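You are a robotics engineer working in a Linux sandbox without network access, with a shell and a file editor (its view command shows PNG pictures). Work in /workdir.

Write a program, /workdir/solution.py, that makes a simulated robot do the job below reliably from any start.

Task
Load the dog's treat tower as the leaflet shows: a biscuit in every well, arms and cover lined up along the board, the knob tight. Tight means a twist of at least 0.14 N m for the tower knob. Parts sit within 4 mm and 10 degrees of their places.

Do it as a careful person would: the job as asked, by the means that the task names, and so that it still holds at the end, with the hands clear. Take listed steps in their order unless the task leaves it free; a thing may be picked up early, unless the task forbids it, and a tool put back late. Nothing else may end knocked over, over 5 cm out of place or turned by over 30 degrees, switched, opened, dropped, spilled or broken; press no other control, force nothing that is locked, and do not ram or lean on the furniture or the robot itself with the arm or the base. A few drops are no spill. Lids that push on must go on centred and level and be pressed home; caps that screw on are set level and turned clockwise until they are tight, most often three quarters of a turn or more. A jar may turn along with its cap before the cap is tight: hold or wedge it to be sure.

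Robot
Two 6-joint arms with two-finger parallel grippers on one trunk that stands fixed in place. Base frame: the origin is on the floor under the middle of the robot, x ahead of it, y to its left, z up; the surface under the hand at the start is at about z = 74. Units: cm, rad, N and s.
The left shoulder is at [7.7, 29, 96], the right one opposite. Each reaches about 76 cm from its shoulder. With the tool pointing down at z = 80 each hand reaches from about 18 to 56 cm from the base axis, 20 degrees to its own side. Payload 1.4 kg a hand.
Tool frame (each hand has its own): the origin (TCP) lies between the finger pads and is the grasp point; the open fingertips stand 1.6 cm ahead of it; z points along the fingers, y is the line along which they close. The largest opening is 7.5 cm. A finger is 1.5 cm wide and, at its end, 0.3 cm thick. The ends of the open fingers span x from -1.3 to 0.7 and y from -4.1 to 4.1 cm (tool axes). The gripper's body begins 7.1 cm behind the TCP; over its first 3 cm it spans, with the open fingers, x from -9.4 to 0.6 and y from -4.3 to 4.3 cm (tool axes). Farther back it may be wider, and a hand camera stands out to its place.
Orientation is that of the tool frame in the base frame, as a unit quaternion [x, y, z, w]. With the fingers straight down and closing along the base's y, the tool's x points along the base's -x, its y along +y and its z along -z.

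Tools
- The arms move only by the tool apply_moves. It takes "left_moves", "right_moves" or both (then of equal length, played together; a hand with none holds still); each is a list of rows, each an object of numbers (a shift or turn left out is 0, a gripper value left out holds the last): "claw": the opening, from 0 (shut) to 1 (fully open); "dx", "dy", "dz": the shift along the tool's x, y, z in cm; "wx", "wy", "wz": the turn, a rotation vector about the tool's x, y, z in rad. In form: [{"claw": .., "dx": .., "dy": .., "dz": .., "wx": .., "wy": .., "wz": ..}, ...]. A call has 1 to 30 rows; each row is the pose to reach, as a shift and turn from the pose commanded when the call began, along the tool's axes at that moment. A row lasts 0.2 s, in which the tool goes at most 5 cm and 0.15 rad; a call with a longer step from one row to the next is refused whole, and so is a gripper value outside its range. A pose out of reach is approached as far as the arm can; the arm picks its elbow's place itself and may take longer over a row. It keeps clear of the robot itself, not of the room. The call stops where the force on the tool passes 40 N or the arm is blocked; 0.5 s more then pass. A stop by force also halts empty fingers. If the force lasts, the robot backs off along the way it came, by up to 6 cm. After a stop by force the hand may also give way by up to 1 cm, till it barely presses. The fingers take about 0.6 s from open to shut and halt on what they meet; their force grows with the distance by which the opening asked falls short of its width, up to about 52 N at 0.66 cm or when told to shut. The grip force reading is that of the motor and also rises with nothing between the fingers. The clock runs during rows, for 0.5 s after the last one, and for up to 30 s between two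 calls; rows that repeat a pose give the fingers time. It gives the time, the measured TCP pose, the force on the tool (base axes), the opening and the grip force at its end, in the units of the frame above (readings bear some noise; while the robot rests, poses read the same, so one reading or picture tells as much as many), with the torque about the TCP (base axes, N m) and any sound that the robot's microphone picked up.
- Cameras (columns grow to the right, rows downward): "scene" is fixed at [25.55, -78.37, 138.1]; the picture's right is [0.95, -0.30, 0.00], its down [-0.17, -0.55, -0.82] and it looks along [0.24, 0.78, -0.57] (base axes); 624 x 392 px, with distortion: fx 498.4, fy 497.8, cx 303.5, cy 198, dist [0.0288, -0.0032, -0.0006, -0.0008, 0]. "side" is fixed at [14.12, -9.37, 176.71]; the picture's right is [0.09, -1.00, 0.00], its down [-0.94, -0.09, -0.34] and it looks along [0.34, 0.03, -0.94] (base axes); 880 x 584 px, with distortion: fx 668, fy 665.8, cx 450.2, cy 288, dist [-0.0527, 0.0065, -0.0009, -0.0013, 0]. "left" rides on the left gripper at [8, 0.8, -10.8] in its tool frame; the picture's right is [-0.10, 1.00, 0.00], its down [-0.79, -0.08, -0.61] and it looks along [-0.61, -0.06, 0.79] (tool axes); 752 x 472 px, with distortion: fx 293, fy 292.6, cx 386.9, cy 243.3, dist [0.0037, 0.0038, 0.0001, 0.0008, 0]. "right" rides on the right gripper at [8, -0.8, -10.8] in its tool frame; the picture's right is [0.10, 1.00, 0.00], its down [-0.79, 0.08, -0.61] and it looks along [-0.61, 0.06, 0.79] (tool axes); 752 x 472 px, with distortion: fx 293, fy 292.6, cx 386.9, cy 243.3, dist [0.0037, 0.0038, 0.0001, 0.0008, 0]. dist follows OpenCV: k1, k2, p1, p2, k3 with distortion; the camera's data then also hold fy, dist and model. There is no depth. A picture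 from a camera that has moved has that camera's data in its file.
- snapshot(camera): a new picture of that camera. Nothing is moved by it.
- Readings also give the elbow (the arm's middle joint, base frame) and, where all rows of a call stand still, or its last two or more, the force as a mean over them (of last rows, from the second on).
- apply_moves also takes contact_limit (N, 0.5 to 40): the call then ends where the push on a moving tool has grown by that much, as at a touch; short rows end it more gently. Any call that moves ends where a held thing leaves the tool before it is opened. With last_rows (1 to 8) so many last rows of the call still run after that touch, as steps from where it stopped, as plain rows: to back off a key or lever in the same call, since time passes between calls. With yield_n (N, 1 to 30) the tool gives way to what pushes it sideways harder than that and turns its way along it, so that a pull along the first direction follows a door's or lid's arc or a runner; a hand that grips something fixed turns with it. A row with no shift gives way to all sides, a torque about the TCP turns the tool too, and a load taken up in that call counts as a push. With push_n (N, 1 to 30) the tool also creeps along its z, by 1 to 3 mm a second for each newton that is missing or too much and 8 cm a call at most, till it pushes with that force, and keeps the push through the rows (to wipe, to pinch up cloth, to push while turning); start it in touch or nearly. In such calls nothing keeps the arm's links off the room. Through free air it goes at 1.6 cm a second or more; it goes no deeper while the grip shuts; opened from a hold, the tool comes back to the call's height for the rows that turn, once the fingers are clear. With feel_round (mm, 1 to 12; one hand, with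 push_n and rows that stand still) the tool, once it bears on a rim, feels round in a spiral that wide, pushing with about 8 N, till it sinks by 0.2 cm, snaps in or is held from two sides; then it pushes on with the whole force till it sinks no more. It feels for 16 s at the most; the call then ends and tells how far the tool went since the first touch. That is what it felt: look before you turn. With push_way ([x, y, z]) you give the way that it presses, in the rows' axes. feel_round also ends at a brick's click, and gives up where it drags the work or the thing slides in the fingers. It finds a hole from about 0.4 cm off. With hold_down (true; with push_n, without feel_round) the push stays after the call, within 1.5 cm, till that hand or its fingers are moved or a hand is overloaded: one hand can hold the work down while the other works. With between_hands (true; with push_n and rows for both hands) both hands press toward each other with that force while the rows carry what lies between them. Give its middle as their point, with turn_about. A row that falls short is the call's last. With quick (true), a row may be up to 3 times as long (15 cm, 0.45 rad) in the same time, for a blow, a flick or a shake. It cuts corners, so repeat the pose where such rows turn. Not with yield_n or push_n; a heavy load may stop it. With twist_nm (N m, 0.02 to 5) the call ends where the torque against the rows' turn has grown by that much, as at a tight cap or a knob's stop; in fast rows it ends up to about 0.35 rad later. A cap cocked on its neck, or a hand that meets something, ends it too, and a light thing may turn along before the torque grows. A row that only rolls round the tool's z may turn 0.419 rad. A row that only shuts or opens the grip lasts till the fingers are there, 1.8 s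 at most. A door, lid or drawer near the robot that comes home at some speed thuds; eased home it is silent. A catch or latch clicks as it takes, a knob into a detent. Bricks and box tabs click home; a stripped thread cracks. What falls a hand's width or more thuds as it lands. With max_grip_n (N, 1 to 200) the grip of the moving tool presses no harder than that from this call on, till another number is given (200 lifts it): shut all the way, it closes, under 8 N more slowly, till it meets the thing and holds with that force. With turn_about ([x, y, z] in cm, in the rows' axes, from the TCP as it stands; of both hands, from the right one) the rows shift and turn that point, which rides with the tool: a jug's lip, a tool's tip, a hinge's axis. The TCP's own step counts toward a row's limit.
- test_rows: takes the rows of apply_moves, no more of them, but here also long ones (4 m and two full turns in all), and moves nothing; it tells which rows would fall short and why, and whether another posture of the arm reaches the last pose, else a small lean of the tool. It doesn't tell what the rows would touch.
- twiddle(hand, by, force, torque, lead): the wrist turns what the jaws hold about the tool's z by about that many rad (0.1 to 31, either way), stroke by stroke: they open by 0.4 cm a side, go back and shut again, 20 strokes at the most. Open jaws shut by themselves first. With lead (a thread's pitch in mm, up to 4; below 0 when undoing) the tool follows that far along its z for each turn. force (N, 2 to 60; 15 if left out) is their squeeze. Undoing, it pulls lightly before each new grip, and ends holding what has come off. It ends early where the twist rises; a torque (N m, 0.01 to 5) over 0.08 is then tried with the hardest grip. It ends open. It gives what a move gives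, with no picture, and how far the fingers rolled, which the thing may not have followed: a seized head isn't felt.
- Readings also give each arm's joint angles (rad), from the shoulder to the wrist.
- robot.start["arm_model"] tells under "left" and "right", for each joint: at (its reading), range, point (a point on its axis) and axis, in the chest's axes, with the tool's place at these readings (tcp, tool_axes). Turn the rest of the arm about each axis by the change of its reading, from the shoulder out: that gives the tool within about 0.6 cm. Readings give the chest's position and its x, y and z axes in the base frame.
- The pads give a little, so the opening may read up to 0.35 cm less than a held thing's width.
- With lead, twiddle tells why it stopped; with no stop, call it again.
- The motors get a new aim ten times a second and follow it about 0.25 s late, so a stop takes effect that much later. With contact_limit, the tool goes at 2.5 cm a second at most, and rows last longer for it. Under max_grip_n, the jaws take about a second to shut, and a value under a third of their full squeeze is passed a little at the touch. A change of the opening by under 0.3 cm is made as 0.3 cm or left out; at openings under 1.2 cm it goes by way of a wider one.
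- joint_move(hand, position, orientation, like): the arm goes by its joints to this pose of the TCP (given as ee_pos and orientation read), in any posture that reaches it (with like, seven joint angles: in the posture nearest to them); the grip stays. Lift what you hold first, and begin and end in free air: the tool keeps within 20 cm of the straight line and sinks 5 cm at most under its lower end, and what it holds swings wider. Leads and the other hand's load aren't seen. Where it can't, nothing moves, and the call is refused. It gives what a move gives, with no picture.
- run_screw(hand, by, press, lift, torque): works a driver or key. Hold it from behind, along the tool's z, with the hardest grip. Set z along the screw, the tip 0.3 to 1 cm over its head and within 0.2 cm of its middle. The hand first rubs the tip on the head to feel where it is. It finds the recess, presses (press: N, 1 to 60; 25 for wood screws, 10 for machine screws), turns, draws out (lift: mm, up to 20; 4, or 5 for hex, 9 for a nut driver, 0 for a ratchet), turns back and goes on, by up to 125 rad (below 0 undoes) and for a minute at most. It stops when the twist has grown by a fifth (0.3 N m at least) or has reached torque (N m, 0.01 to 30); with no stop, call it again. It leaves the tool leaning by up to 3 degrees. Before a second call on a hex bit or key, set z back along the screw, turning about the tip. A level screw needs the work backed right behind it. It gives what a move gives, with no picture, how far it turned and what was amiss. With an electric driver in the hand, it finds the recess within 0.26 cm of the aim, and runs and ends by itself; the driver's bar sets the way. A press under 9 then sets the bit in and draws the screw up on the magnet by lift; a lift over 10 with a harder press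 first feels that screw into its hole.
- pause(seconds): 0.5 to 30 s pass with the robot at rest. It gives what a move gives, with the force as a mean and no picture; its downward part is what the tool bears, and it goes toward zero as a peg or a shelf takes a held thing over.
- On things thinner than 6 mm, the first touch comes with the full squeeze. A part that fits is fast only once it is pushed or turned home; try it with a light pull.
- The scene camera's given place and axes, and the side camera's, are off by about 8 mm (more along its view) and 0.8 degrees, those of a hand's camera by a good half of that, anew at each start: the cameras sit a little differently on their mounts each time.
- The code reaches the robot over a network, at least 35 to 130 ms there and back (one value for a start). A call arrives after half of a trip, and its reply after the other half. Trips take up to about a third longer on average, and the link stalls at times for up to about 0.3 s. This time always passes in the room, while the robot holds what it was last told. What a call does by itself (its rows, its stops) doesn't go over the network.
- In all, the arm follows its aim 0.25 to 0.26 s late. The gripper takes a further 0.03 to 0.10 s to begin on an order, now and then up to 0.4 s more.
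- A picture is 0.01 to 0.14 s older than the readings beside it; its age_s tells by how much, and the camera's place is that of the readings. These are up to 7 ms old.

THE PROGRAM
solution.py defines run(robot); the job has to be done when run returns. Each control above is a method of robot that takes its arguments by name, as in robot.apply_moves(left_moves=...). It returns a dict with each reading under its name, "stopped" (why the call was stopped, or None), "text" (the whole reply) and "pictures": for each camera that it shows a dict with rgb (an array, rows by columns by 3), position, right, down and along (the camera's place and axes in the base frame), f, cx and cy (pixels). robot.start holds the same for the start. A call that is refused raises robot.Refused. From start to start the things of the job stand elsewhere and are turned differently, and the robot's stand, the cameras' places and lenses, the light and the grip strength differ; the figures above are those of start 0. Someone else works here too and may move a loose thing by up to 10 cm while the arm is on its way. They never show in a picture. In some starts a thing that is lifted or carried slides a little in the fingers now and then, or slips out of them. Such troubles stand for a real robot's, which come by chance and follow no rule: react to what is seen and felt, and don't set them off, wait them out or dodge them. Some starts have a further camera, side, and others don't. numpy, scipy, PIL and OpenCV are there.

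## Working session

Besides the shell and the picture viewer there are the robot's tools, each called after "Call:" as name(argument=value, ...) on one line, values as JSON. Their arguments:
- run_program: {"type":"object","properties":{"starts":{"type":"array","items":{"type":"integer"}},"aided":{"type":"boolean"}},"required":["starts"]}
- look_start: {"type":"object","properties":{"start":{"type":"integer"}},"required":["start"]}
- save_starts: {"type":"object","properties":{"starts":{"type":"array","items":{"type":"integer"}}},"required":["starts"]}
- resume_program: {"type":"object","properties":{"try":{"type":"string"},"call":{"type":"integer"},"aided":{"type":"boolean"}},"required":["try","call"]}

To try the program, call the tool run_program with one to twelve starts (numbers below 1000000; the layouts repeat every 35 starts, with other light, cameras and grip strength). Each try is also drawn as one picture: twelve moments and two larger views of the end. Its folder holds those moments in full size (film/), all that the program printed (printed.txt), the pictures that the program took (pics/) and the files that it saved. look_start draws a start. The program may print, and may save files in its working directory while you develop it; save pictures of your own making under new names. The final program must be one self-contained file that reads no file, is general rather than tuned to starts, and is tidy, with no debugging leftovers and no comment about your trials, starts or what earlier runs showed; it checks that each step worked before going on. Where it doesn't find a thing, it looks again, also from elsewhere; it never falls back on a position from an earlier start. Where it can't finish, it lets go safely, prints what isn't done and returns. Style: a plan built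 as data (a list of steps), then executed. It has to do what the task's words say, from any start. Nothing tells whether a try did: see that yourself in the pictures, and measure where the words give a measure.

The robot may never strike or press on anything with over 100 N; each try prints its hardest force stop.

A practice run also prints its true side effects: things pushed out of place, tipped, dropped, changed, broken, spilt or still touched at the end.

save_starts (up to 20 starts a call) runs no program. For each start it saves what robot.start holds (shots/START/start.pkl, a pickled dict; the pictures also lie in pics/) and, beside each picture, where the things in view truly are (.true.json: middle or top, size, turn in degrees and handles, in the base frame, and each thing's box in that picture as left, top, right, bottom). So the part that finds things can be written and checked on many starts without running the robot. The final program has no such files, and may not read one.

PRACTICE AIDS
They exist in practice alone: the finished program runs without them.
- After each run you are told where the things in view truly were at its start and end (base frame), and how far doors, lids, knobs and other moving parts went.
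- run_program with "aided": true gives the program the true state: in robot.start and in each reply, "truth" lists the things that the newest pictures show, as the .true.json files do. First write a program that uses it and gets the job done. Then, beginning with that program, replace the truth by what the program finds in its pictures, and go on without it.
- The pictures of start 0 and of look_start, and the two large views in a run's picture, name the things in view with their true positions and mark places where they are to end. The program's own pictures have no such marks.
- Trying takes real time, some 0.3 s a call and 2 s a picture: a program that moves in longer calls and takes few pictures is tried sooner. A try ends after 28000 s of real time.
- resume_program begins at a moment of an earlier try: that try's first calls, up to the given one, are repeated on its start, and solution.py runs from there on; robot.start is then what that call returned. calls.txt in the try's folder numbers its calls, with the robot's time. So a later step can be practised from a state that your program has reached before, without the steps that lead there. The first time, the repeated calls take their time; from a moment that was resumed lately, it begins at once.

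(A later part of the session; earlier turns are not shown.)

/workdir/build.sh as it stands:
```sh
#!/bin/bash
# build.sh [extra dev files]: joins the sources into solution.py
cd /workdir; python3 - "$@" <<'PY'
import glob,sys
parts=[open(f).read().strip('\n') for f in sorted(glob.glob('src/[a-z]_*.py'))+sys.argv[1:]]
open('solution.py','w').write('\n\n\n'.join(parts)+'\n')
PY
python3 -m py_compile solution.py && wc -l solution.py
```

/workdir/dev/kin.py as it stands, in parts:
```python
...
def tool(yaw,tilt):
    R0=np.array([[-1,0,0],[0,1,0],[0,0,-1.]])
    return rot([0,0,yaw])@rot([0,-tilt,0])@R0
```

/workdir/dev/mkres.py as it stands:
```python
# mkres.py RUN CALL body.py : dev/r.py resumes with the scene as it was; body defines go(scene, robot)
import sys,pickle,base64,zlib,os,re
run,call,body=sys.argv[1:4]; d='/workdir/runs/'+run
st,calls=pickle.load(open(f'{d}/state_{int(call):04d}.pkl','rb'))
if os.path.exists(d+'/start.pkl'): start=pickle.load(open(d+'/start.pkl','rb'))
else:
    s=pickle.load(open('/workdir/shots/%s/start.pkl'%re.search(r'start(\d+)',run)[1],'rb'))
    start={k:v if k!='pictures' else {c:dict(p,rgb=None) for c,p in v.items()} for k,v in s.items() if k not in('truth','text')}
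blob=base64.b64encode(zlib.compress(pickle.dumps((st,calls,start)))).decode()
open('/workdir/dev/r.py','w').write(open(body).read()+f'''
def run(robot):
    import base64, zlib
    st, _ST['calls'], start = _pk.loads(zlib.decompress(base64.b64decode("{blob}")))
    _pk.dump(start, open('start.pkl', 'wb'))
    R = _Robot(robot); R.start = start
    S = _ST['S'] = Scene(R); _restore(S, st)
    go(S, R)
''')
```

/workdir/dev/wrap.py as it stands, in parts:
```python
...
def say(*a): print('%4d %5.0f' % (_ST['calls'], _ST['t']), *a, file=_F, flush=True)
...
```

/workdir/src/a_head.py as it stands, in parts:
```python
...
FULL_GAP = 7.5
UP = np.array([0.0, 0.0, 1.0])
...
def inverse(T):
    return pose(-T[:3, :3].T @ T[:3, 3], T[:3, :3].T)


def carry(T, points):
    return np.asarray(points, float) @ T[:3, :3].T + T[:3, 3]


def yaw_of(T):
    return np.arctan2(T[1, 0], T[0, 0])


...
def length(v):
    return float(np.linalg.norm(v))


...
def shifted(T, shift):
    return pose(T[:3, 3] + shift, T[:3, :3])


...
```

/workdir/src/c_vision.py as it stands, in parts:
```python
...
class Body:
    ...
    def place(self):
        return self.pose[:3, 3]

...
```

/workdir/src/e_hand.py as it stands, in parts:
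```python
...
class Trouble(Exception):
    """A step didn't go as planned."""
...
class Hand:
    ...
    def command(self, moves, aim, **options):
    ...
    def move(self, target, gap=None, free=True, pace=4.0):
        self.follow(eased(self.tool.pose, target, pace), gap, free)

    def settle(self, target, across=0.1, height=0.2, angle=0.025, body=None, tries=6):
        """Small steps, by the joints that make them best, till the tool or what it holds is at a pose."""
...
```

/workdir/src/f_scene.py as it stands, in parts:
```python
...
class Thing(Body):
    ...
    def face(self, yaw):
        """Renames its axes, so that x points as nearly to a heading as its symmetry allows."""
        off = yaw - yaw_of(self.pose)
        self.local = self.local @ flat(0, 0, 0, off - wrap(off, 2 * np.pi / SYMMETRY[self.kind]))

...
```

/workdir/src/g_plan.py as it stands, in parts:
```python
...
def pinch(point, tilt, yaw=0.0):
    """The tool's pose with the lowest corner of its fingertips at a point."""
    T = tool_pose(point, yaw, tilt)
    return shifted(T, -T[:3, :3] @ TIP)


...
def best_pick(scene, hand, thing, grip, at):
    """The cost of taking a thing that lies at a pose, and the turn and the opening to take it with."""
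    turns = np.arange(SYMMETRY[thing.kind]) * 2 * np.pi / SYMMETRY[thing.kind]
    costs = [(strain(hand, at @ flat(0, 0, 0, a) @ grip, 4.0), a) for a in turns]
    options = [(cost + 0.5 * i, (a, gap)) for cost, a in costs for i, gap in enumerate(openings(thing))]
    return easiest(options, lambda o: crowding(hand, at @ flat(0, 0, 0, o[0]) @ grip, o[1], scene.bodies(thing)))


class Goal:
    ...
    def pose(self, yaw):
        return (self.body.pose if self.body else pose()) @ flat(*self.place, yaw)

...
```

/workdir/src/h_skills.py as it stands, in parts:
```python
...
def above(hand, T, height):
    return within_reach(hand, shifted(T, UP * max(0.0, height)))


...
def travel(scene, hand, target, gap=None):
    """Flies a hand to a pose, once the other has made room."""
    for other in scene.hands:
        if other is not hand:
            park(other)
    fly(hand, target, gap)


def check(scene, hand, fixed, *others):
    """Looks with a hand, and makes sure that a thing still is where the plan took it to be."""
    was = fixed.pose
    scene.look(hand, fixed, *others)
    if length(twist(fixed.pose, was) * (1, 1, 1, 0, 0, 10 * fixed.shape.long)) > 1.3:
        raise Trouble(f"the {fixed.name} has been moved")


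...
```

```bash
cd /workdir/dev && cat > b7.py <<'E'
def go(S,R):
    hand=S.hands[0]; rng=np.random.default_rng(0)
    bs=sorted(S.biscuits,key=lambda b:length(b.place[:2]-(38.8,25.4)))[:4]
    tests=[([3.4,2.7],4),([3.35,3.05,2.75],4),([0],2),([2.65],4)]
    for b,(gaps,force) in zip(bs,tests):
        grip=pinch((-0.3,0,0.45),np.radians(25))
        c,how=best_pick(S,hand,b,grip,b.pose)
        if how is None: say('skip',b.place); continue
        b.face(how[0]+yaw_of(b.pose))
        try:
            travel(S,hand,above(hand,b.pose@grip,6.0),5.0); check(S,hand,b)
            hand.move(shifted(b.pose@grip,0.2*UP),free=False,pace=2.0); check(S,hand,b)
            for k in range(10):
                if k%2==0:
                    if k: check(S,hand,b)
                    hand.settle(b.pose@pose((0,rng.uniform(-.25,.25),0))@grip,across=0.15,height=0.15,tries=3)
                out=[]; off=carry(inverse(hand.tool.pose),b.place+UP*.7)
                for g in gaps:
                    hand.command([{"claw":g/FULL_GAP}],hand.aim,max_grip_n=force); out.append((hand.gap,_ST['last']['left_grip_force']))
                say('TEST',gaps,force,k,off,out)
                hand.grip(5.0)
        except Trouble as e:
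            say('broke?',gaps,force); hand.grip(5.0)
E
python3 mkres.py 019_start4 75 b7.py && ../build.sh dev/wrap.py dev/r.py
```

```text
1544 solution.py
```

Call:
resume_program(try="019_start4", call=75, aided=true)

```text
start 4: the program ran to its end; ended at 272 s after 86 calls; force stops 1, the hardest at 325 N; side effects: dt biscuit0 broken; dt biscuit1 broken; dt biscuit2 broken; picture: runs/022_start4/film.png
truly, at the start (base frame, cm): treat tower board middle [55.4, -1.2, 80.4], turned -89.0 degrees; blue swivel arm middle [56.9, -22.4, 75.2], turned -10.0 degrees; dog biscuit middle [32.4, 7.3, 74.7], turned 15.0 degrees; dog biscuit middle [35.7, 0.0, 74.7], turned -93.0 degrees; yellow swivel arm middle [48.8, 36.0, 75.2], turned -18.0 degrees; dog biscuit middle [38.7, 25.3, 74.7], turned 174.0 degrees; dog biscuit middle [29.8, 13.1, 74.7], turned 17.0 degrees; green swivel arm middle [54.7, -37.0, 75.2], turned 153.0 degrees; dog biscuit middle [39.6, -17.5, 74.7], turned 169.0 degrees; dog biscuit middle [30.5, -0.4, 74.7], turned -12.0 degrees; white swivel cover middle [54.3, 22.9, 74.7], turned 6.0 degrees; tower knob middle [40.9, -6.7, 75.2], turned -24.0 degrees
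truly, at the end (base frame, cm): treat tower board middle [55.4, -1.2, 80.4], turned -89.0 degrees; blue swivel arm middle [55.4, -1.3, 78.4], turned 91.0 degrees; dog biscuit middle [15.0, 80.0, -5999.3], turned 14.0 degrees; dog biscuit middle [115.0, 80.0, -5999.3], turned -93.0 degrees; yellow swivel arm middle [48.8, 36.0, 75.2], turned -18.0 degrees; dog biscuit middle [215.0, 80.0, -5999.3], turned 174.0 degrees; dog biscuit middle [28.3, 13.7, 74.7], turned 44.0 degrees; green swivel arm middle [54.7, -37.0, 75.2], turned 153.0 degrees; dog biscuit middle [39.6, -17.5, 74.7], turned 169.0 degrees; dog biscuit middle [30.5, -0.4, 74.7], turned -12.0 degrees; white swivel cover middle [54.3, 22.9, 74.7], turned 6.0 degrees; tower knob middle [40.9, -6.7, 75.2], turned -24.0 degrees; scrap tray middle [48.0, -52.2, 75.1], turned -90.0 degrees; thumb nut middle [48.5, -70.0, 86.0], turned -90.0 degrees; stove fan head middle [46.7, -70.0, 83.0], turned -90.0 degrees
```

```bash
cd /workdir && grep -v ' look ' runs/022_start4/log.txt | cut -c1-150
```

```text
  82   157 STOP stopped in row 1 (left hand): the held thing left the tool; the commanded pose is now the measured one
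  82   157 SOUND heard crash
  82   157 TROUBLE stopped in row 1 (left hand): the held thing left the tool; the commanded pose is now the measured one
  82   157 broke? [3.4, 2.7] 4
  92   177 TEST [3.35, 3.05, 2.75] 4 0 [0.32 0.13 1.5 ] [(3.39, 0.1), (3.01, 0.4), (2.94, 4.8)]
  96   182 TEST [3.35, 3.05, 2.75] 4 1 [0.33 0.09 1.54] [(3.22, 0.0), (2.94, 4.7), (2.94, 5.6)]
 102   188 TEST [3.35, 3.05, 2.75] 4 2 [0.32 0.33 1.49] [(3.43, 0.0), (3.11, 0.0), (2.94, 5.4)]
 106   192 TEST [3.35, 3.05, 2.75] 4 3 [0.31 0.26 1.48] [(3.43, 0.0), (3.04, 0.1), (2.9, 20.3)]
 114   201 TEST [3.35, 3.05, 2.75] 4 4 [0.33 0.27 1.53] [(3.39, 0.0), (3.01, 0.0), (2.9, 5.8)]
 118   206 TEST [3.35, 3.05, 2.75] 4 5 [0.33 0.26 1.54] [(3.22, 0.0), (2.9, 5.0), (2.9, 5.4)]
 123   211 TEST [3.35, 3.05, 2.75] 4 6 [ 0.33 -0.02  1.51] [(3.43, 0.2), (3.01, 0.1), (2.9, 5.8)]
 127   216 TEST [3.35, 3.05, 2.75] 4 7 [ 0.33 -0.02  1.51] [(3.22, 0.0), (2.9, 6.2), (2.9, 5.3)]
 134   224 TEST [3.35, 3.05, 2.75] 4 8 [ 0.3  -0.19  1.47] [(3.43, 0.0), (3.01, 0.1), (2.94, 5.2)]
 138   228 TEST [3.35, 3.05, 2.75] 4 9 [ 0.3  -0.19  1.47] [(3.22, 0.0), (2.94, 4.9), (2.94, 4.9)]
 146   247 TEST [0] 2 0 [ 0.34 -0.17  1.58] [(2.9, 4.7)]
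 148   250 TEST [0] 2 1 [ 0.34 -0.16  1.58] [(2.94, 1.0)]
 151   254 STOP stopped in row 1 (left hand): the force on the tool passed its limit at 325 N (the readings are from after the stop); the commanded po
 151   254 SOUND heard crash
 151   254 TROUBLE stopped in row 1 (left hand): the force on the tool passed its limit at 325 N (the readings are from after the stop); the commanded
 151   254 broke? [0] 2
 160   271 STOP stopped in row 1 (left hand): the held thing left the tool; the commanded pose is now the measured one
 160   271 SOUND heard crash
 160   271 TROUBLE stopped in row 1 (left hand): the held thing left the tool; the commanded pose is now the measured one
 160   271 broke? [2.65] 4
```

```bash
cd /workdir/dev && cat > b7.py <<'E'
def go(S,R):
    hand=S.hands[0]; rng=np.random.default_rng(0)
    bs=sorted(S.biscuits,key=lambda b:length(b.place[:2]-(38.8,25.4)))[:4]
    for b,tl in zip(bs,(25,25,40,30)):
        grip=pinch((-0.3,0,0.45),np.radians(tl))
        c,how=best_pick(S,hand,b,grip,b.pose)
        if how is None: say('skip',b.place); continue
        b.face(how[0]+yaw_of(b.pose))
        try:
            travel(S,hand,above(hand,b.pose@grip,6.0),5.0); check(S,hand,b)
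            hand.move(shifted(b.pose@grip,0.2*UP),free=False,pace=2.0); check(S,hand,b)
            for k in range(10):
                if k%2==0:
                    if k: check(S,hand,b)
                    hand.settle(b.pose@pose((0,rng.uniform(-.2,.2),0))@grip,across=0.15,height=0.15,tries=3)
                out=[]; off=carry(inverse(hand.tool.pose),b.place+UP*.7)
                for g in (3.7,3.2,2.87,2.87):
                    hand.command([{"claw":g/FULL_GAP}],hand.aim,max_grip_n=4); out.append((hand.gap,_ST['last']['left_grip_force']))
                say('TEST',tl,k,off,out)
                hand.grip(5.0)
        except Trouble as e:
            say('trouble'); hand.grip(5.0); return
E
python3 mkres.py 019_start4 75 b7.py && ../build.sh dev/wrap.py dev/r.py
```

```text
1543 solution.py
```

Call:
resume_program(try="019_start4", call=75, aided=true)

```text
start 4: the program ran to its end; ended at 282 s after 123 calls; force stops 1, the hardest at 492 N; side effects: dt biscuit2 broken; dt biscuit3 broken; picture: runs/023_start4/film.png
truly, at the start (base frame, cm): treat tower board middle [55.4, -1.2, 80.4], turned -89.0 degrees; blue swivel arm middle [56.9, -22.4, 75.2], turned -10.0 degrees; dog biscuit middle [32.4, 7.3, 74.7], turned 15.0 degrees; dog biscuit middle [35.7, 0.0, 74.7], turned -93.0 degrees; yellow swivel arm middle [48.8, 36.0, 75.2], turned -18.0 degrees; dog biscuit middle [38.7, 25.3, 74.7], turned 174.0 degrees; dog biscuit middle [29.8, 13.1, 74.7], turned 17.0 degrees; green swivel arm middle [54.7, -37.0, 75.2], turned 153.0 degrees; dog biscuit middle [39.6, -17.5, 74.7], turned 169.0 degrees; dog biscuit middle [30.5, -0.4, 74.7], turned -12.0 degrees; white swivel cover middle [54.3, 22.9, 74.7], turned 6.0 degrees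; tower knob middle [40.9, -6.7, 75.2], turned -24.0 degrees
truly, at the end (base frame, cm): treat tower board middle [55.4, -1.2, 80.4], turned -89.0 degrees; blue swivel arm middle [55.4, -1.3, 78.4], turned 91.0 degrees; dog biscuit middle [32.4, 7.3, 74.7], turned 15.0 degrees; dog biscuit middle [35.7, 0.0, 74.7], turned -93.0 degrees; yellow swivel arm middle [48.8, 36.0, 75.2], turned -18.0 degrees; dog biscuit middle [215.0, 80.0, -5999.3], turned 174.0 degrees; dog biscuit middle [315.0, 80.0, -5999.3], turned 17.0 degrees; green swivel arm middle [54.7, -37.0, 75.2], turned 153.0 degrees; dog biscuit middle [39.6, -17.5, 74.7], turned 169.0 degrees; dog biscuit middle [30.5, -0.4, 74.7], turned -12.0 degrees; white swivel cover middle [54.5, 22.8, 74.7], turned 7.0 degrees; tower knob middle [40.9, -6.7, 75.2], turned -24.0 degrees; scrap tray middle [48.0, -52.2, 75.1], turned -90.0 degrees; thumb nut middle [48.5, -70.0, 86.0], turned -90.0 degrees; stove fan head middle [46.7, -70.0, 83.0], turned -90.0 degrees; new module middle [48.5, -70.0, 80.5], turned -90.0 degrees
```

```bash
cd /workdir && grep -v ' look ' runs/023_start4/log.txt | cut -c1-150
```

```text
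  84   159 TEST 25 0 [ 0.49 -0.03  1.5 ] [(3.81, 0.1), (3.11, 0.0), (2.9, 8.3), (2.9, 8.1)]
  88   163 SOUND heard crash
  89   164 TEST 25 1 [0.5 0.  1.5] [(3.81, 0.1), (3.22, 0.1), (2.9, 0.0), (2.9, 0.0)]
  96   171 TEST 25 2 [0.48 0.15 1.48] [(3.67, 0.0), (3.29, 0.1), (2.9, 0.1), (2.9, 0.1)]
 101   176 TEST 25 3 [0.48 0.15 1.48] [(3.78, 0.0), (3.08, 0.1), (2.97, 0.0), (2.97, 0.0)]
 108   183 TEST 25 4 [0.23 0.17 1.53] [(3.67, 0.0), (3.29, 0.1), (2.9, 0.0), (2.9, 0.0)]
 113   188 TEST 25 5 [0.24 0.18 1.54] [(3.67, 0.1), (3.29, 0.0), (2.9, 0.0), (2.9, 0.0)]
 119   193 TEST 25 6 [0.25 0.2  1.55] [(3.78, 0.1), (3.18, 0.1), (2.9, 0.1), (2.9, 0.0)]
 124   198 TEST 25 7 [0.25 0.2  1.56] [(3.78, 0.1), (3.18, 0.1), (2.76, 0.2), (2.76, 0.0)]
 131   205 TEST 25 8 [ 0.33 -0.15  1.52] [(3.67, 0.1), (3.08, 0.0), (2.9, 2.6), (2.97, 0.0)]
 136   210 TEST 25 9 [ 0.33 -0.19  1.52] [(3.81, 0.0), (3.18, 0.1), (2.8, 0.1), (2.8, 0.1)]
 147   230 TEST 25 0 [ 0.33 -0.21  1.53] [(3.71, 0.0), (3.11, 0.1), (2.94, 5.6), (2.94, 5.3)]
 152   236 TEST 25 1 [ 0.33 -0.22  1.54] [(3.81, 0.1), (3.11, 0.1), (2.94, 5.0), (2.94, 5.4)]
 158   241 TEST 25 2 [ 0.25 -0.02  1.59] [(3.74, 0.2), (3.11, 0.1), (2.9, 8.7), (2.9, 8.2)]
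 163   246 TEST 25 3 [ 0.25 -0.02  1.59] [(3.81, 0.1), (3.22, 0.1), (2.94, 4.8), (2.94, 4.5)]
 169   252 TEST 25 4 [ 0.25 -0.02  1.59] [(3.53, 0.0), (3.22, 0.2), (2.94, 5.3), (2.94, 4.6)]
 174   258 TEST 25 5 [ 0.25 -0.02  1.59] [(3.53, 0.1), (3.22, 0.1), (2.94, 5.4), (2.94, 5.0)]
 180   264 TEST 25 6 [ 0.25 -0.02  1.6 ] [(3.53, 0.0), (3.22, 0.1), (2.94, 4.3), (2.94, 5.0)]
 185   269 TEST 25 7 [ 0.25 -0.02  1.6 ] [(3.53, 0.1), (3.22, 0.0), (2.94, 5.6), (2.94, 4.9)]
 193   277 TEST 25 8 [ 0.35 -0.23  1.56] [(3.74, 0.0), (3.11, 0.0), (2.9, 8.5), (2.9, 8.7)]
 197   282 STOP stopped in row 1 (left hand): the force on the tool passed its limit at 492 N (the readings are from after the stop); the commanded po
 197   282 SOUND heard crash
 197   282 TROUBLE stopped in row 1 (left hand): the force on the tool passed its limit at 492 N (the readings are from after the stop); the commanded
 197   282 trouble
```

```bash
cd /workdir/dev && cat > b8.py <<'E'
def go(S,R):
    hand=S.hands[0]
    def g(gaps,force=200,move=0):
        t=_ST['t']
        rows=[{"claw":x/FULL_GAP,"dz":move*(i%2)} for i,x in enumerate(np.atleast_1d(gaps).tolist())]
        hand.command(rows,hand.aim,max_grip_n=force)
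        return '%.2f>%.2f/%.1fN/%.1fs'%(np.atleast_1d(gaps)[-1],hand.gap,_ST['last']['left_grip_force'],_ST['t']-t)
    say('free steps',*[g(x) for x in (5,3.6,3.3,3.0,3.3,2.96,3.27,2.93,3.24,2.9)])
    say('small',*[g(x) for x in (4.0,3.95,3.9,3.85,3.8,3.75,3.7,3.6,3.5,3.3,3.1,2.9)])
    say('ramps',g(4.0),g(np.linspace(4,3.8,11)),g(4.5),g(4.0),g(np.linspace(4,3.55,11)),g(4.5),g(4.0),g(np.linspace(4,3.8,11),move=0.01),g(4.5),g(4.0),g(np.linspace(4,3.55,11),move=0.01))
    for f in (1,2,4,7,10):
        say('shut',f,g(5.0),g(3.0,f),g(5.0),g(0,f),g(5.0))
    b=S.parts['knob']; grip=pinch((-0.3,0,0.45+0.9),np.radians(30))
    c,how=best_pick(S,hand,b,grip,b.pose); b.face(how[0]+yaw_of(b.pose))
    travel(S,hand,above(hand,b.pose@grip,6.0),5.5); check(S,hand,b)
    hand.move(shifted(b.pose@grip,0.2*UP),free=False,pace=2.0); check(S,hand,b); hand.settle(b.pose@grip)
    say('firm',g(0,10),g(4.5))
    for x in np.arange(4.0,3.6,-0.04): say('sneak',g(x+0.31),g(x))
    for f in (1,2,4,1,2,4): say('limit',f,g(4.6),g(0,f),g(0,f))
    say(_ST['last']['text'])
    g(5.5)
E
python3 mkres.py 019_start4 75 b8.py && ../build.sh dev/wrap.py dev/r.py
```

```text
1542 solution.py
```

Call:
resume_program(try="019_start4", call=75, aided=true)

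```text
start 4: the program ran to its end; ended at 287 s after 109 calls; force stops 0; side effects: none; picture: runs/024_start4/film.png
truly, at the start (base frame, cm): treat tower board middle [55.4, -1.2, 80.4], turned -89.0 degrees; blue swivel arm middle [56.9, -22.4, 75.2], turned -10.0 degrees; dog biscuit middle [32.4, 7.3, 74.7], turned 15.0 degrees; dog biscuit middle [35.7, 0.0, 74.7], turned -93.0 degrees; yellow swivel arm middle [48.8, 36.0, 75.2], turned -18.0 degrees; dog biscuit middle [38.7, 25.3, 74.7], turned 174.0 degrees; dog biscuit middle [29.8, 13.1, 74.7], turned 17.0 degrees; green swivel arm middle [54.7, -37.0, 75.2], turned 153.0 degrees; dog biscuit middle [39.6, -17.5, 74.7], turned 169.0 degrees; dog biscuit middle [30.5, -0.4, 74.7], turned -12.0 degrees; white swivel cover middle [54.3, 22.9, 74.7], turned 6.0 degrees; tower knob middle [40.9, -6.7, 75.2], turned -24.0 degrees
truly, at the end (base frame, cm): treat tower board middle [55.4, -1.2, 80.4], turned -89.0 degrees; blue swivel arm middle [55.4, -1.3, 78.4], turned 91.0 degrees; dog biscuit middle [32.4, 7.3, 74.7], turned 15.0 degrees; dog biscuit middle [35.7, 0.0, 74.7], turned -93.0 degrees; yellow swivel arm middle [48.8, 36.0, 75.2], turned -18.0 degrees; dog biscuit middle [38.7, 25.3, 74.7], turned 174.0 degrees; dog biscuit middle [29.8, 13.1, 74.7], turned 17.0 degrees; green swivel arm middle [54.7, -37.0, 75.2], turned 153.0 degrees; dog biscuit middle [39.6, -17.5, 74.7], turned 169.0 degrees; dog biscuit middle [30.5, -0.4, 74.7], turned -12.0 degrees; white swivel cover middle [54.3, 22.9, 74.7], turned 6.0 degrees; tower knob middle [40.9, -6.7, 75.2], turned -24.0 degrees; scrap tray middle [48.0, -52.2, 75.1], turned -90.0 degrees; thumb nut middle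 [48.5, -70.0, 86.0], turned -90.0 degrees; stove fan head middle [46.7, -70.0, 83.0], turned -90.0 degrees; treat tower leaflet middle [81.1, 10.8, 87.3], turned -93.0 degrees
```

```bash
cd /workdir && grep -v ' look ' runs/024_start4/log.txt | cut -c1-330 | head -36
```

```text
  85   154 free steps 5.00>5.00/0.0N/144.5s 3.60>3.60/0.1N/1.0s 3.30>3.29/0.0N/1.3s 3.00>3.01/0.0N/0.8s 3.30>3.29/0.1N/1.2s 2.96>3.01/0.1N/0.8s 3.27>3.29/0.1N/0.8s 2.93>2.90/0.2N/0.8s 3.24>3.18/0.1N/1.2s 2.90>2.90/0.0N/1.3s
  97   165 small 4.00>3.99/0.1N/1.0s 3.95>3.99/0.0N/0.7s 3.90>3.99/0.1N/0.8s 3.85>3.99/0.0N/0.8s 3.80>3.71/0.0N/1.3s 3.75>3.71/0.0N/0.7s 3.70>3.71/0.0N/0.8s 3.60>3.71/0.1N/0.8s 3.50>3.39/0.0N/1.3s 3.30>3.39/0.0N/0.7s 3.10>3.11/0.0N/0.8s 2.90>2.80/0.0N/1.3s
 108   183 ramps 4.00>3.99/0.0N/1.0s 3.80>3.71/0.1N/3.2s 4.50>4.51/0.1N/1.0s 4.00>3.99/0.1N/1.0s 3.55>3.71/0.0N/2.8s 4.50>4.51/0.1N/0.9s 4.00>3.99/0.0N/1.0s 3.80>3.71/0.2N/2.8s 4.50>4.51/0.1N/0.9s 4.00>3.99/0.1N/1.0s 3.55>3.71/0.0N/2.8s
 113   192 shut 1 5.00>5.00/0.0N/0.9s 3.00>2.90/0.2N/1.8s 5.00>5.00/0.1N/1.0s 0.00>0.00/10.7N/3.5s 5.00>4.97/0.0N/1.2s
 118   200 shut 2 5.00>4.97/0.0N/0.8s 3.00>3.04/0.1N/1.8s 5.00>4.97/0.0N/0.9s 0.00>0.00/17.0N/3.6s 5.00>4.97/0.0N/1.2s
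 123   208 shut 4 5.00>4.97/0.0N/0.7s 3.00>2.83/0.0N/1.8s 5.00>4.93/0.0N/1.0s 0.00>0.00/38.2N/3.5s 5.00>5.04/0.2N/1.2s
 128   216 shut 7 5.00>5.04/0.1N/0.8s 3.00>2.94/0.1N/1.8s 5.00>5.04/0.1N/0.9s 0.00>0.00/1.3N/3.8s 5.00>5.00/0.1N/1.2s
 133   226 shut 10 5.00>5.00/0.1N/0.7s 3.00>2.90/0.0N/2.4s 5.00>5.00/0.1N/1.0s 0.00>0.00/7.4N/3.8s 5.00>4.97/0.0N/1.1s
 145   246 firm 0.00>3.92/11.4N/1.8s 4.50>4.51/0.0N/0.9s
 147   248 sneak 4.31>4.20/0.0N/1.3s 4.00>3.95/2.4N/0.8s
 149   251 sneak 4.27>4.27/0.1N/1.3s 3.96>3.99/1.2N/1.3s
 151   253 sneak 4.23>4.27/0.1N/1.2s 3.92>3.95/3.1N/0.8s
 153   255 sneak 4.19>4.23/0.1N/0.8s 3.88>3.95/4.4N/1.3s
 155   257 sneak 4.15>4.23/0.0N/1.2s 3.84>3.95/4.1N/0.8s
 157   259 sneak 4.11>3.95/4.7N/0.8s 3.80>3.92/6.0N/1.5s
 159   262 sneak 4.07>4.03/0.0N/1.3s 3.76>3.92/8.6N/1.3s
 161   263 sneak 4.03>3.92/9.1N/0.7s 3.72>3.92/9.4N/0.8s
 163   265 sneak 3.99>3.92/9.6N/0.8s 3.68>3.92/14.6N/1.3s
 165   267 sneak 3.95>3.92/15.2N/0.7s 3.64>3.92/14.4N/0.8s
 168   270 limit 1 4.60>4.62/0.1N/0.8s 0.00>3.95/5.1N/1.9s 0.00>3.95/5.1N/1.1s
 171   274 limit 2 4.60>4.65/0.1N/1.3s 0.00>3.95/2.1N/1.2s 0.00>3.95/2.3N/0.7s
 174   276 limit 4 4.60>4.58/0.1N/0.8s 0.00>3.95/3.5N/1.2s 0.00>3.95/3.9N/0.7s
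 177   279 limit 1 4.60>4.55/0.2N/1.0s 0.00>3.95/4.6N/1.2s 0.00>3.95/4.6N/0.8s
 180   282 limit 2 4.60>4.65/0.1N/0.9s 0.00>3.92/20.5N/1.2s 0.00>3.92/6.4N/0.8s
 183   286 limit 4 4.60>4.62/0.1N/1.5s 0.00>3.92/6.0N/1.9s 0.00>3.92/6.3N/0.7s
 183   286 time: 286.4
left_ee_pos: [40.23, -7.66, 78.05]
left_orientation: [0.064, 0.959, -0.055, 0.27]
left_wrist_force: [-0.7, 0.0, -0.3]
left_mean force: [0.1, 0.03, -0.05]
left_wrist_torque: [-0.03, -0.01, 0.0]
left_finger_gap: 3.92
left_grip_force: 6.3
left_joint angles: [0.881, 0.82, 0.0, 1.529, 0.319, 1.881, 0.674]
left_elbow: [19.5, 13.48, 113.98]
right_ee_pos: [31.83, -36.01, 100.36]
```

```bash
cd /workdir/dev && cat > b7.py <<'E'
def go(S,R):
    hand=S.hands[0]; rng=np.random.default_rng(0)
    bs=sorted(S.biscuits,key=lambda b:length(b.place[:2]-(38.8,25.4)))[:5]
    def g(x):
        hand.command([{"claw":x/FULL_GAP}],hand.aim,max_grip_n=200)
        if _ST['last'].get('heard'): raise Trouble('heard')
        return (hand.gap,_ST['last']['left_grip_force'])
    for b,tl in zip([bs[i] for i in (0,3,1,2,0)],(40,40,30,25,25)):
        grip=pinch((-0.3,0,0.35),np.radians(tl))
        c,how=best_pick(S,hand,b,grip,b.pose)
        if how is None: say('skip',b.place); continue
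        b.face(how[0]+yaw_of(b.pose))
        try:
            travel(S,hand,above(hand,b.pose@grip,6.0),5.0); check(S,hand,b)
            hand.move(shifted(b.pose@grip,0.2*UP),free=False,pace=2.0); check(S,hand,b)
            for k in range(10):
                if k%2==0:
                    if k: check(S,hand,b)
                    hand.settle(b.pose@pose((0,rng.uniform(-.2,.2),0))@grip,across=0.15,height=0.15,tries=3)
                out=[]; off=carry(inverse(hand.tool.pose),b.place+UP*.7)
                for aim in (2.97,2.93,2.89,2.85):
                    g(aim+0.7); out+=[g(aim+0.31),g(aim)]
                    if out[-1][1]>1.8: break
                say('TEST',tl,k,off,out)
                g(5.0)
        except Trouble as e:
            say('trouble'); g(5.0); return
E
python3 mkres.py 019_start4 75 b7.py && ../build.sh dev/wrap.py dev/r.py
```

```text
1548 solution.py
```

Call:
resume_program(try="019_start4", call=75, aided=true)

```text
start 4: the program ran to its end; ended at 608 s after 423 calls; force stops 0; side effects: dt biscuit2 broken; picture: runs/025_start4/film.png
truly, at the start (base frame, cm): treat tower board middle [55.4, -1.2, 80.4], turned -89.0 degrees; blue swivel arm middle [56.9, -22.4, 75.2], turned -10.0 degrees; dog biscuit middle [32.4, 7.3, 74.7], turned 15.0 degrees; dog biscuit middle [35.7, 0.0, 74.7], turned -93.0 degrees; yellow swivel arm middle [48.8, 36.0, 75.2], turned -18.0 degrees; dog biscuit middle [38.7, 25.3, 74.7], turned 174.0 degrees; dog biscuit middle [29.8, 13.1, 74.7], turned 17.0 degrees; green swivel arm middle [54.7, -37.0, 75.2], turned 153.0 degrees; dog biscuit middle [39.6, -17.5, 74.7], turned 169.0 degrees; dog biscuit middle [30.5, -0.4, 74.7], turned -12.0 degrees; white swivel cover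 middle [54.3, 22.9, 74.7], turned 6.0 degrees; tower knob middle [40.9, -6.7, 75.2], turned -24.0 degrees
truly, at the end (base frame, cm): treat tower board middle [55.4, -1.2, 80.4], turned -89.0 degrees; blue swivel arm middle [55.4, -1.3, 78.4], turned 91.0 degrees; dog biscuit middle [32.4, 7.4, 74.7], turned 13.0 degrees; dog biscuit middle [35.7, 0.2, 74.7], turned -93.0 degrees; yellow swivel arm middle [48.8, 36.0, 75.2], turned -18.0 degrees; dog biscuit middle [215.0, 80.0, -5999.3], turned 168.0 degrees; dog biscuit middle [29.6, 13.2, 74.7], turned 18.0 degrees; green swivel arm middle [54.7, -37.0, 75.2], turned 153.0 degrees; dog biscuit middle [39.6, -17.5, 74.7], turned 169.0 degrees; dog biscuit middle [30.5, -0.4, 74.7], turned -12.0 degrees; white swivel cover middle [54.4, 22.9, 74.7], turned 6.0 degrees; tower knob middle [40.9, -6.7, 75.2], turned -24.0 degrees; scrap tray middle [48.0, -52.2, 75.1], turned -90.0 degrees; thumb nut middle [48.5, -70.0, 86.0], turned -90.0 degrees; stove fan head middle [46.7, -70.0, 83.0], turned -90.0 degrees; treat tower leaflet middle [81.1, 10.8, 87.3], turned -93.0 degrees
```

```bash
cd /workdir && grep -v ' look ' runs/025_start4/log.txt | cut -c12-150 | tr -d '(),'
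```

```text
TEST 40 0 [0.4  0.   1.47] [3.29 0.0 3.01 0.1 3.18 0.0 2.94 2.5]
TEST 40 1 [0.41 0.01 1.46] [3.25 0.0 2.97 1.6 3.25 0.2 2.97 0.2 3.18 0.0 2.94 2.9]
TEST 40 2 [0.29 0.1  1.51] [3.25 0.1 2.97 1.2 3.25 0.0 2.97 0.3 3.18 0.0 2.94 2.9]
TEST 40 3 [0.29 0.11 1.51] [3.25 0.0 2.97 0.9 3.25 0.2 2.97 1.2 3.18 0.2 2.94 2.7]
TEST 40 4 [0.29 0.19 1.54] [3.25 0.1 2.97 1.7 3.25 0.0 2.97 0.7 3.18 0.1 2.94 3.4]
TEST 40 5 [0.29 0.19 1.54] [3.25 0.1 2.97 1.4 3.25 0.1 2.97 0.3 3.18 0.0 2.94 3.3]
TEST 40 6 [0.35 0.24 1.44] [3.25 0.1 2.97 0.6 3.25 0.1 2.97 0.9 3.18 0.1 2.94 3.7]
TEST 40 7 [0.36 0.24 1.44] [3.22 0.1 2.94 1.1 3.25 0.0 2.97 0.4 3.15 0.1 2.94 3.6]
TEST 40 8 [ 0.33 -0.11  1.44] [3.22 0.1 2.94 0.9 3.25 0.0 2.94 1.0 3.15 0.1 2.9 3.2]
TEST 40 9 [ 0.33 -0.11  1.45] [3.33 0.1 2.94 1.2 3.25 0.0 2.94 0.1 3.25 0.1 2.9 3.6]
TEST 40 0 [ 0.28 -0.13  1.6 ] [3.33 0.0 3.01 0.0 3.22 0.0 2.97 2.1]
TEST 40 1 [ 0.28 -0.13  1.6 ] [3.25 0.2 2.97 0.9 3.29 0.1 2.9 11.1]
TEST 40 2 [ 0.28 -0.01  1.55] [3.29 0.1 3.01 0.1 3.18 0.0 2.97 2.7]
TEST 40 3 [ 0.27 -0.01  1.55] [3.25 0.0 2.97 1.1 3.29 0.1 2.9 11.0]
TEST 40 4 [ 0.28 -0.01  1.55] [3.29 0.0 3.01 0.1 3.18 0.0 2.97 2.6]
TEST 40 5 [ 0.28 -0.01  1.55] [3.25 0.1 2.97 1.0 3.29 0.1 2.9 10.4]
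TEST 40 6 [ 0.29 -0.01  1.55] [3.29 0.1 3.01 0.1 3.18 0.0 2.97 3.3]
TEST 40 7 [ 0.29 -0.01  1.55] [3.25 0.0 2.97 1.0 3.29 0.0 2.9 10.6]
TEST 40 8 [ 0.27 -0.01  1.57] [3.29 0.1 3.01 0.0 3.18 0.1 2.97 2.2]
TEST 40 9 [ 0.27 -0.02  1.57] [3.25 0.2 2.97 1.2 3.29 0.1 2.9 10.9]
TEST 30 0 [ 0.25 -0.28  1.49] [3.29 0.0 3.01 0.3 3.18 0.0 2.97 3.0]
TEST 30 1 [ 0.25 -0.26  1.49] [3.25 0.1 2.97 1.3 3.29 0.0 2.9 10.7]
TEST 30 2 [0.28 0.19 1.5 ] [3.33 0.2 3.01 0.0 3.22 0.1 2.97 1.8 3.15 0.1 2.94 4.0]
TEST 30 3 [0.28 0.18 1.5 ] [3.25 0.0 2.97 1.5 3.25 0.2 2.9 10.7]
TEST 30 4 [ 0.33 -0.02  1.45] [3.29 0.0 3.01 0.1 3.18 0.0 2.94 3.0]
TEST 30 5 [ 0.33 -0.02  1.45] [3.25 0.0 2.97 1.2 3.29 0.1 2.9 11.2]
TEST 30 6 [0.3  0.29 1.5 ] [3.29 0.0 3.01 0.1 3.18 0.0 2.97 2.7]
TEST 30 7 [0.3 0.3 1.5] [3.25 0.1 2.97 0.8 3.29 0.2 2.9 10.3]
TEST 30 8 [ 0.31 -0.02  1.5 ] [3.29 0.0 3.01 0.0 3.18 0.1 2.97 2.6]
TEST 30 9 [ 0.31 -0.01  1.5 ] [3.25 0.0 2.97 1.3 3.29 0.0 2.9 10.2]
TEST 25 0 [0.46 0.14 1.45] [3.29 0.1 3.01 0.1 3.18 0.0 2.94 1.9]
TEST 25 1 [0.47 0.14 1.48] [3.25 0.1 2.94 0.8 3.25 0.1 2.97 0.0 3.15 0.0 2.9 2.8]
TEST 25 2 [ 0.31 -0.24  1.49] [3.33 0.0 2.94 0.9 3.25 0.0 2.97 0.7 3.15 0.1 2.94 3.3]
TEST 25 3 [ 0.32 -0.24  1.48] [3.33 0.0 2.94 1.4 3.25 0.1 2.97 0.7 3.15 0.0 2.94 2.9]
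TEST 25 4 [ 0.35 -0.01  1.5 ] [3.33 0.0 2.94 1.2 3.25 0.1 2.97 0.4 3.15 0.1 2.94 3.3]
TEST 25 5 [ 0.35 -0.01  1.5 ] [3.33 0.2 2.94 0.7 3.25 0.0 2.97 0.4 3.15 0.1 2.9 3.6]
TEST 25 6 [ 0.35 -0.01  1.51] [3.33 0.0 2.94 0.9 3.25 0.0 2.97 0.8 3.15 0.0 2.9 3.3]
TEST 25 7 [ 0.35 -0.01  1.51] [3.33 0.0 2.94 1.1 3.25 0.1 2.97 0.8 3.15 0.0 2.9 3.8]
TEST 25 8 [ 0.37 -0.02  1.48] [3.33 0.1 2.94 1.1 3.25 0.2 2.97 0.3 3.15 0.1 2.9 3.3]
TEST 25 9 [ 0.37 -0.02  1.48] [3.33 0.0 2.94 1.1 3.25 0.0 2.97 0.5 3.15 0.1 2.9 3.6]
TEST 25 0 [0.21 0.17 1.39] [3.33 0.1 2.94 0.9 3.25 0.2 2.94 0.9 3.25 0.0 2.9 3.1]
TEST 25 1 [0.21 0.17 1.39] [3.33 0.0 2.94 1.4 3.25 0.1 2.94 0.6 3.25 0.0 2.9 3.9]
SOUND heard crash
TROUBLE heard
trouble
```

```bash
cd /workdir && tail -9 runs/025_start4/log.txt | cut -c1-170; tail -22 runs/025_start4/calls.txt | tr '\n' ';'; echo; grep -n "look" runs/013_start4/log.txt | cut -c1-120 | head; sed -n '/^def go/,/^def run/p' runs/013_start4/solution.py | head -30; ls runs/025_start4/pics | tail -3; ls runs/025_start4/film
```

```text
 460   562 TEST 25 9 [ 0.37 -0.02  1.48] [(3.33, 0.0), (2.94, 1.1), (3.25, 0.0), (2.97, 0.5), (3.15, 0.1), (2.9, 3.6)]
 463   570  look 25 l d[ 0.   0.1  0.1 -0.3 -0.4  0.2] biscu 0.97/27 0.2s
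 465   572  look 26 l d[-0.1  0.1  0.   0.3  0.  -0. ] biscu 0.93/29 0.2s
 475   584 TEST 25 0 [0.21 0.17 1.39] [(3.33, 0.1), (2.94, 0.9), (3.25, 0.2), (2.94, 0.9), (3.25, 0.0), (2.9, 3.1)]
 485   595 TEST 25 1 [0.21 0.17 1.39] [(3.33, 0.0), (2.94, 1.4), (3.25, 0.1), (2.94, 0.6), (3.25, 0.0), (2.9, 3.9)]
 487   596  look 27 l d[-0.  -0.  -0.  -0.   0.  -0.1] biscu 0.90/29 0.1s
 497   607 SOUND heard crash
 497   607 TROUBLE heard
 497   607 trouble
477 585.7 s apply_moves;478 587.0 s apply_moves;479 588.2 s apply_moves;480 589.2 s apply_moves;481 590.2 s apply_moves;482 591.5 s apply_moves;483 592.4 s apply_moves;484 593.7 s apply_moves;485 595.0 s apply_moves;486 596.0 s apply_moves;487 596.0 s snapshot;488 597.5 s apply_moves;489 598.5 s apply_moves;490 599.8 s apply_moves;491 601.0 s apply_moves;492 602.0 s apply_moves;493 603.3 s apply_moves;494 604.6 s apply_moves;495 605.5 s apply_moves;496 606.3 s apply_moves;497 607.1 s apply_moves;498 608.0 s apply_moves;
1:  74   145  look 1 l d[-0.2  0.2  0.1 -0.2 -0.4 -0.2] biscu 0.95/28 0.1s
8:  83   158  look 2 l d[-0.1  0.3  0.2 -0.  -0.5 -0. ] biscu 0.93/27 0.2s
15:  98   177  look 3 l d[-0.2  0.2 -0.   0.2 -0.3 -0.1] biscu 0.86/26 0.2s
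22: 114   207  look 4 r d[-0.2 -0.4 -0.1 -0.7 -0.5  0.1] biscu 0.92/28 0.2s
29: 125   223  look 5 r d[-0.2 -0.3 -0.1 -0.6 -0.7 -0.1] biscu 0.91/28 0.2s
38: 134   238  look 6 r d[ 0.  -0.4  0.   0.1 -0.4 -0.1] biscu 0.88/29 0.2s
def go(S,R):
    _ST['verbose']=1
    B=sorted(S.biscuits,key=lambda b:-b.place[1])
    for b,(first,ask,force) in zip(B,[(3.4,2.7,4),(3.4,0,4),(5.0,0,4),(3.4,0,7),(3.4,2.85,200),(3.4,None,200)]):
        hand=S.hands[int(b.place[1]<0)]; grip=pinch((-0.3,0,0.45),np.radians(30)); b.face(hand.outward(b.place))
        _ST['verbose']=0
        travel(S,hand,above(hand,b.pose@grip,4),5.0); S.look(hand,b)
        hand.move(b.pose@grip,pace=2); hand.settle(b.pose@grip,across=.15,height=.15)
        say('TEST',first,ask,force,twist(hand.tool.pose,b.pose@grip)); _ST['verbose']=1
        mv=lambda g,**k: R.apply_moves(**{hand.side+'_moves':[{'claw':g/7.5}]},**k)
        mv(first,max_grip_n=200)
        if ask is None:
            for g in (3.0,2.7,2.4,2.1): mv(g)
        else:
            mv(ask,max_grip_n=force); mv(ask); mv(ask)
        mv(5.0,max_grip_n=200); _ST['verbose']=0
        hand.gap=5.0; rise(hand,4)

def run(robot):
508_left.png
531_left.json
531_left.png
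00_143s.png
01_170s.png
02_189s.png
03_223s.png
04_248s.png
05_291s.png
06_323s.png
07_380s.png
08_422s.png
09_493s.png
10_548s.png
11_608s.png
```

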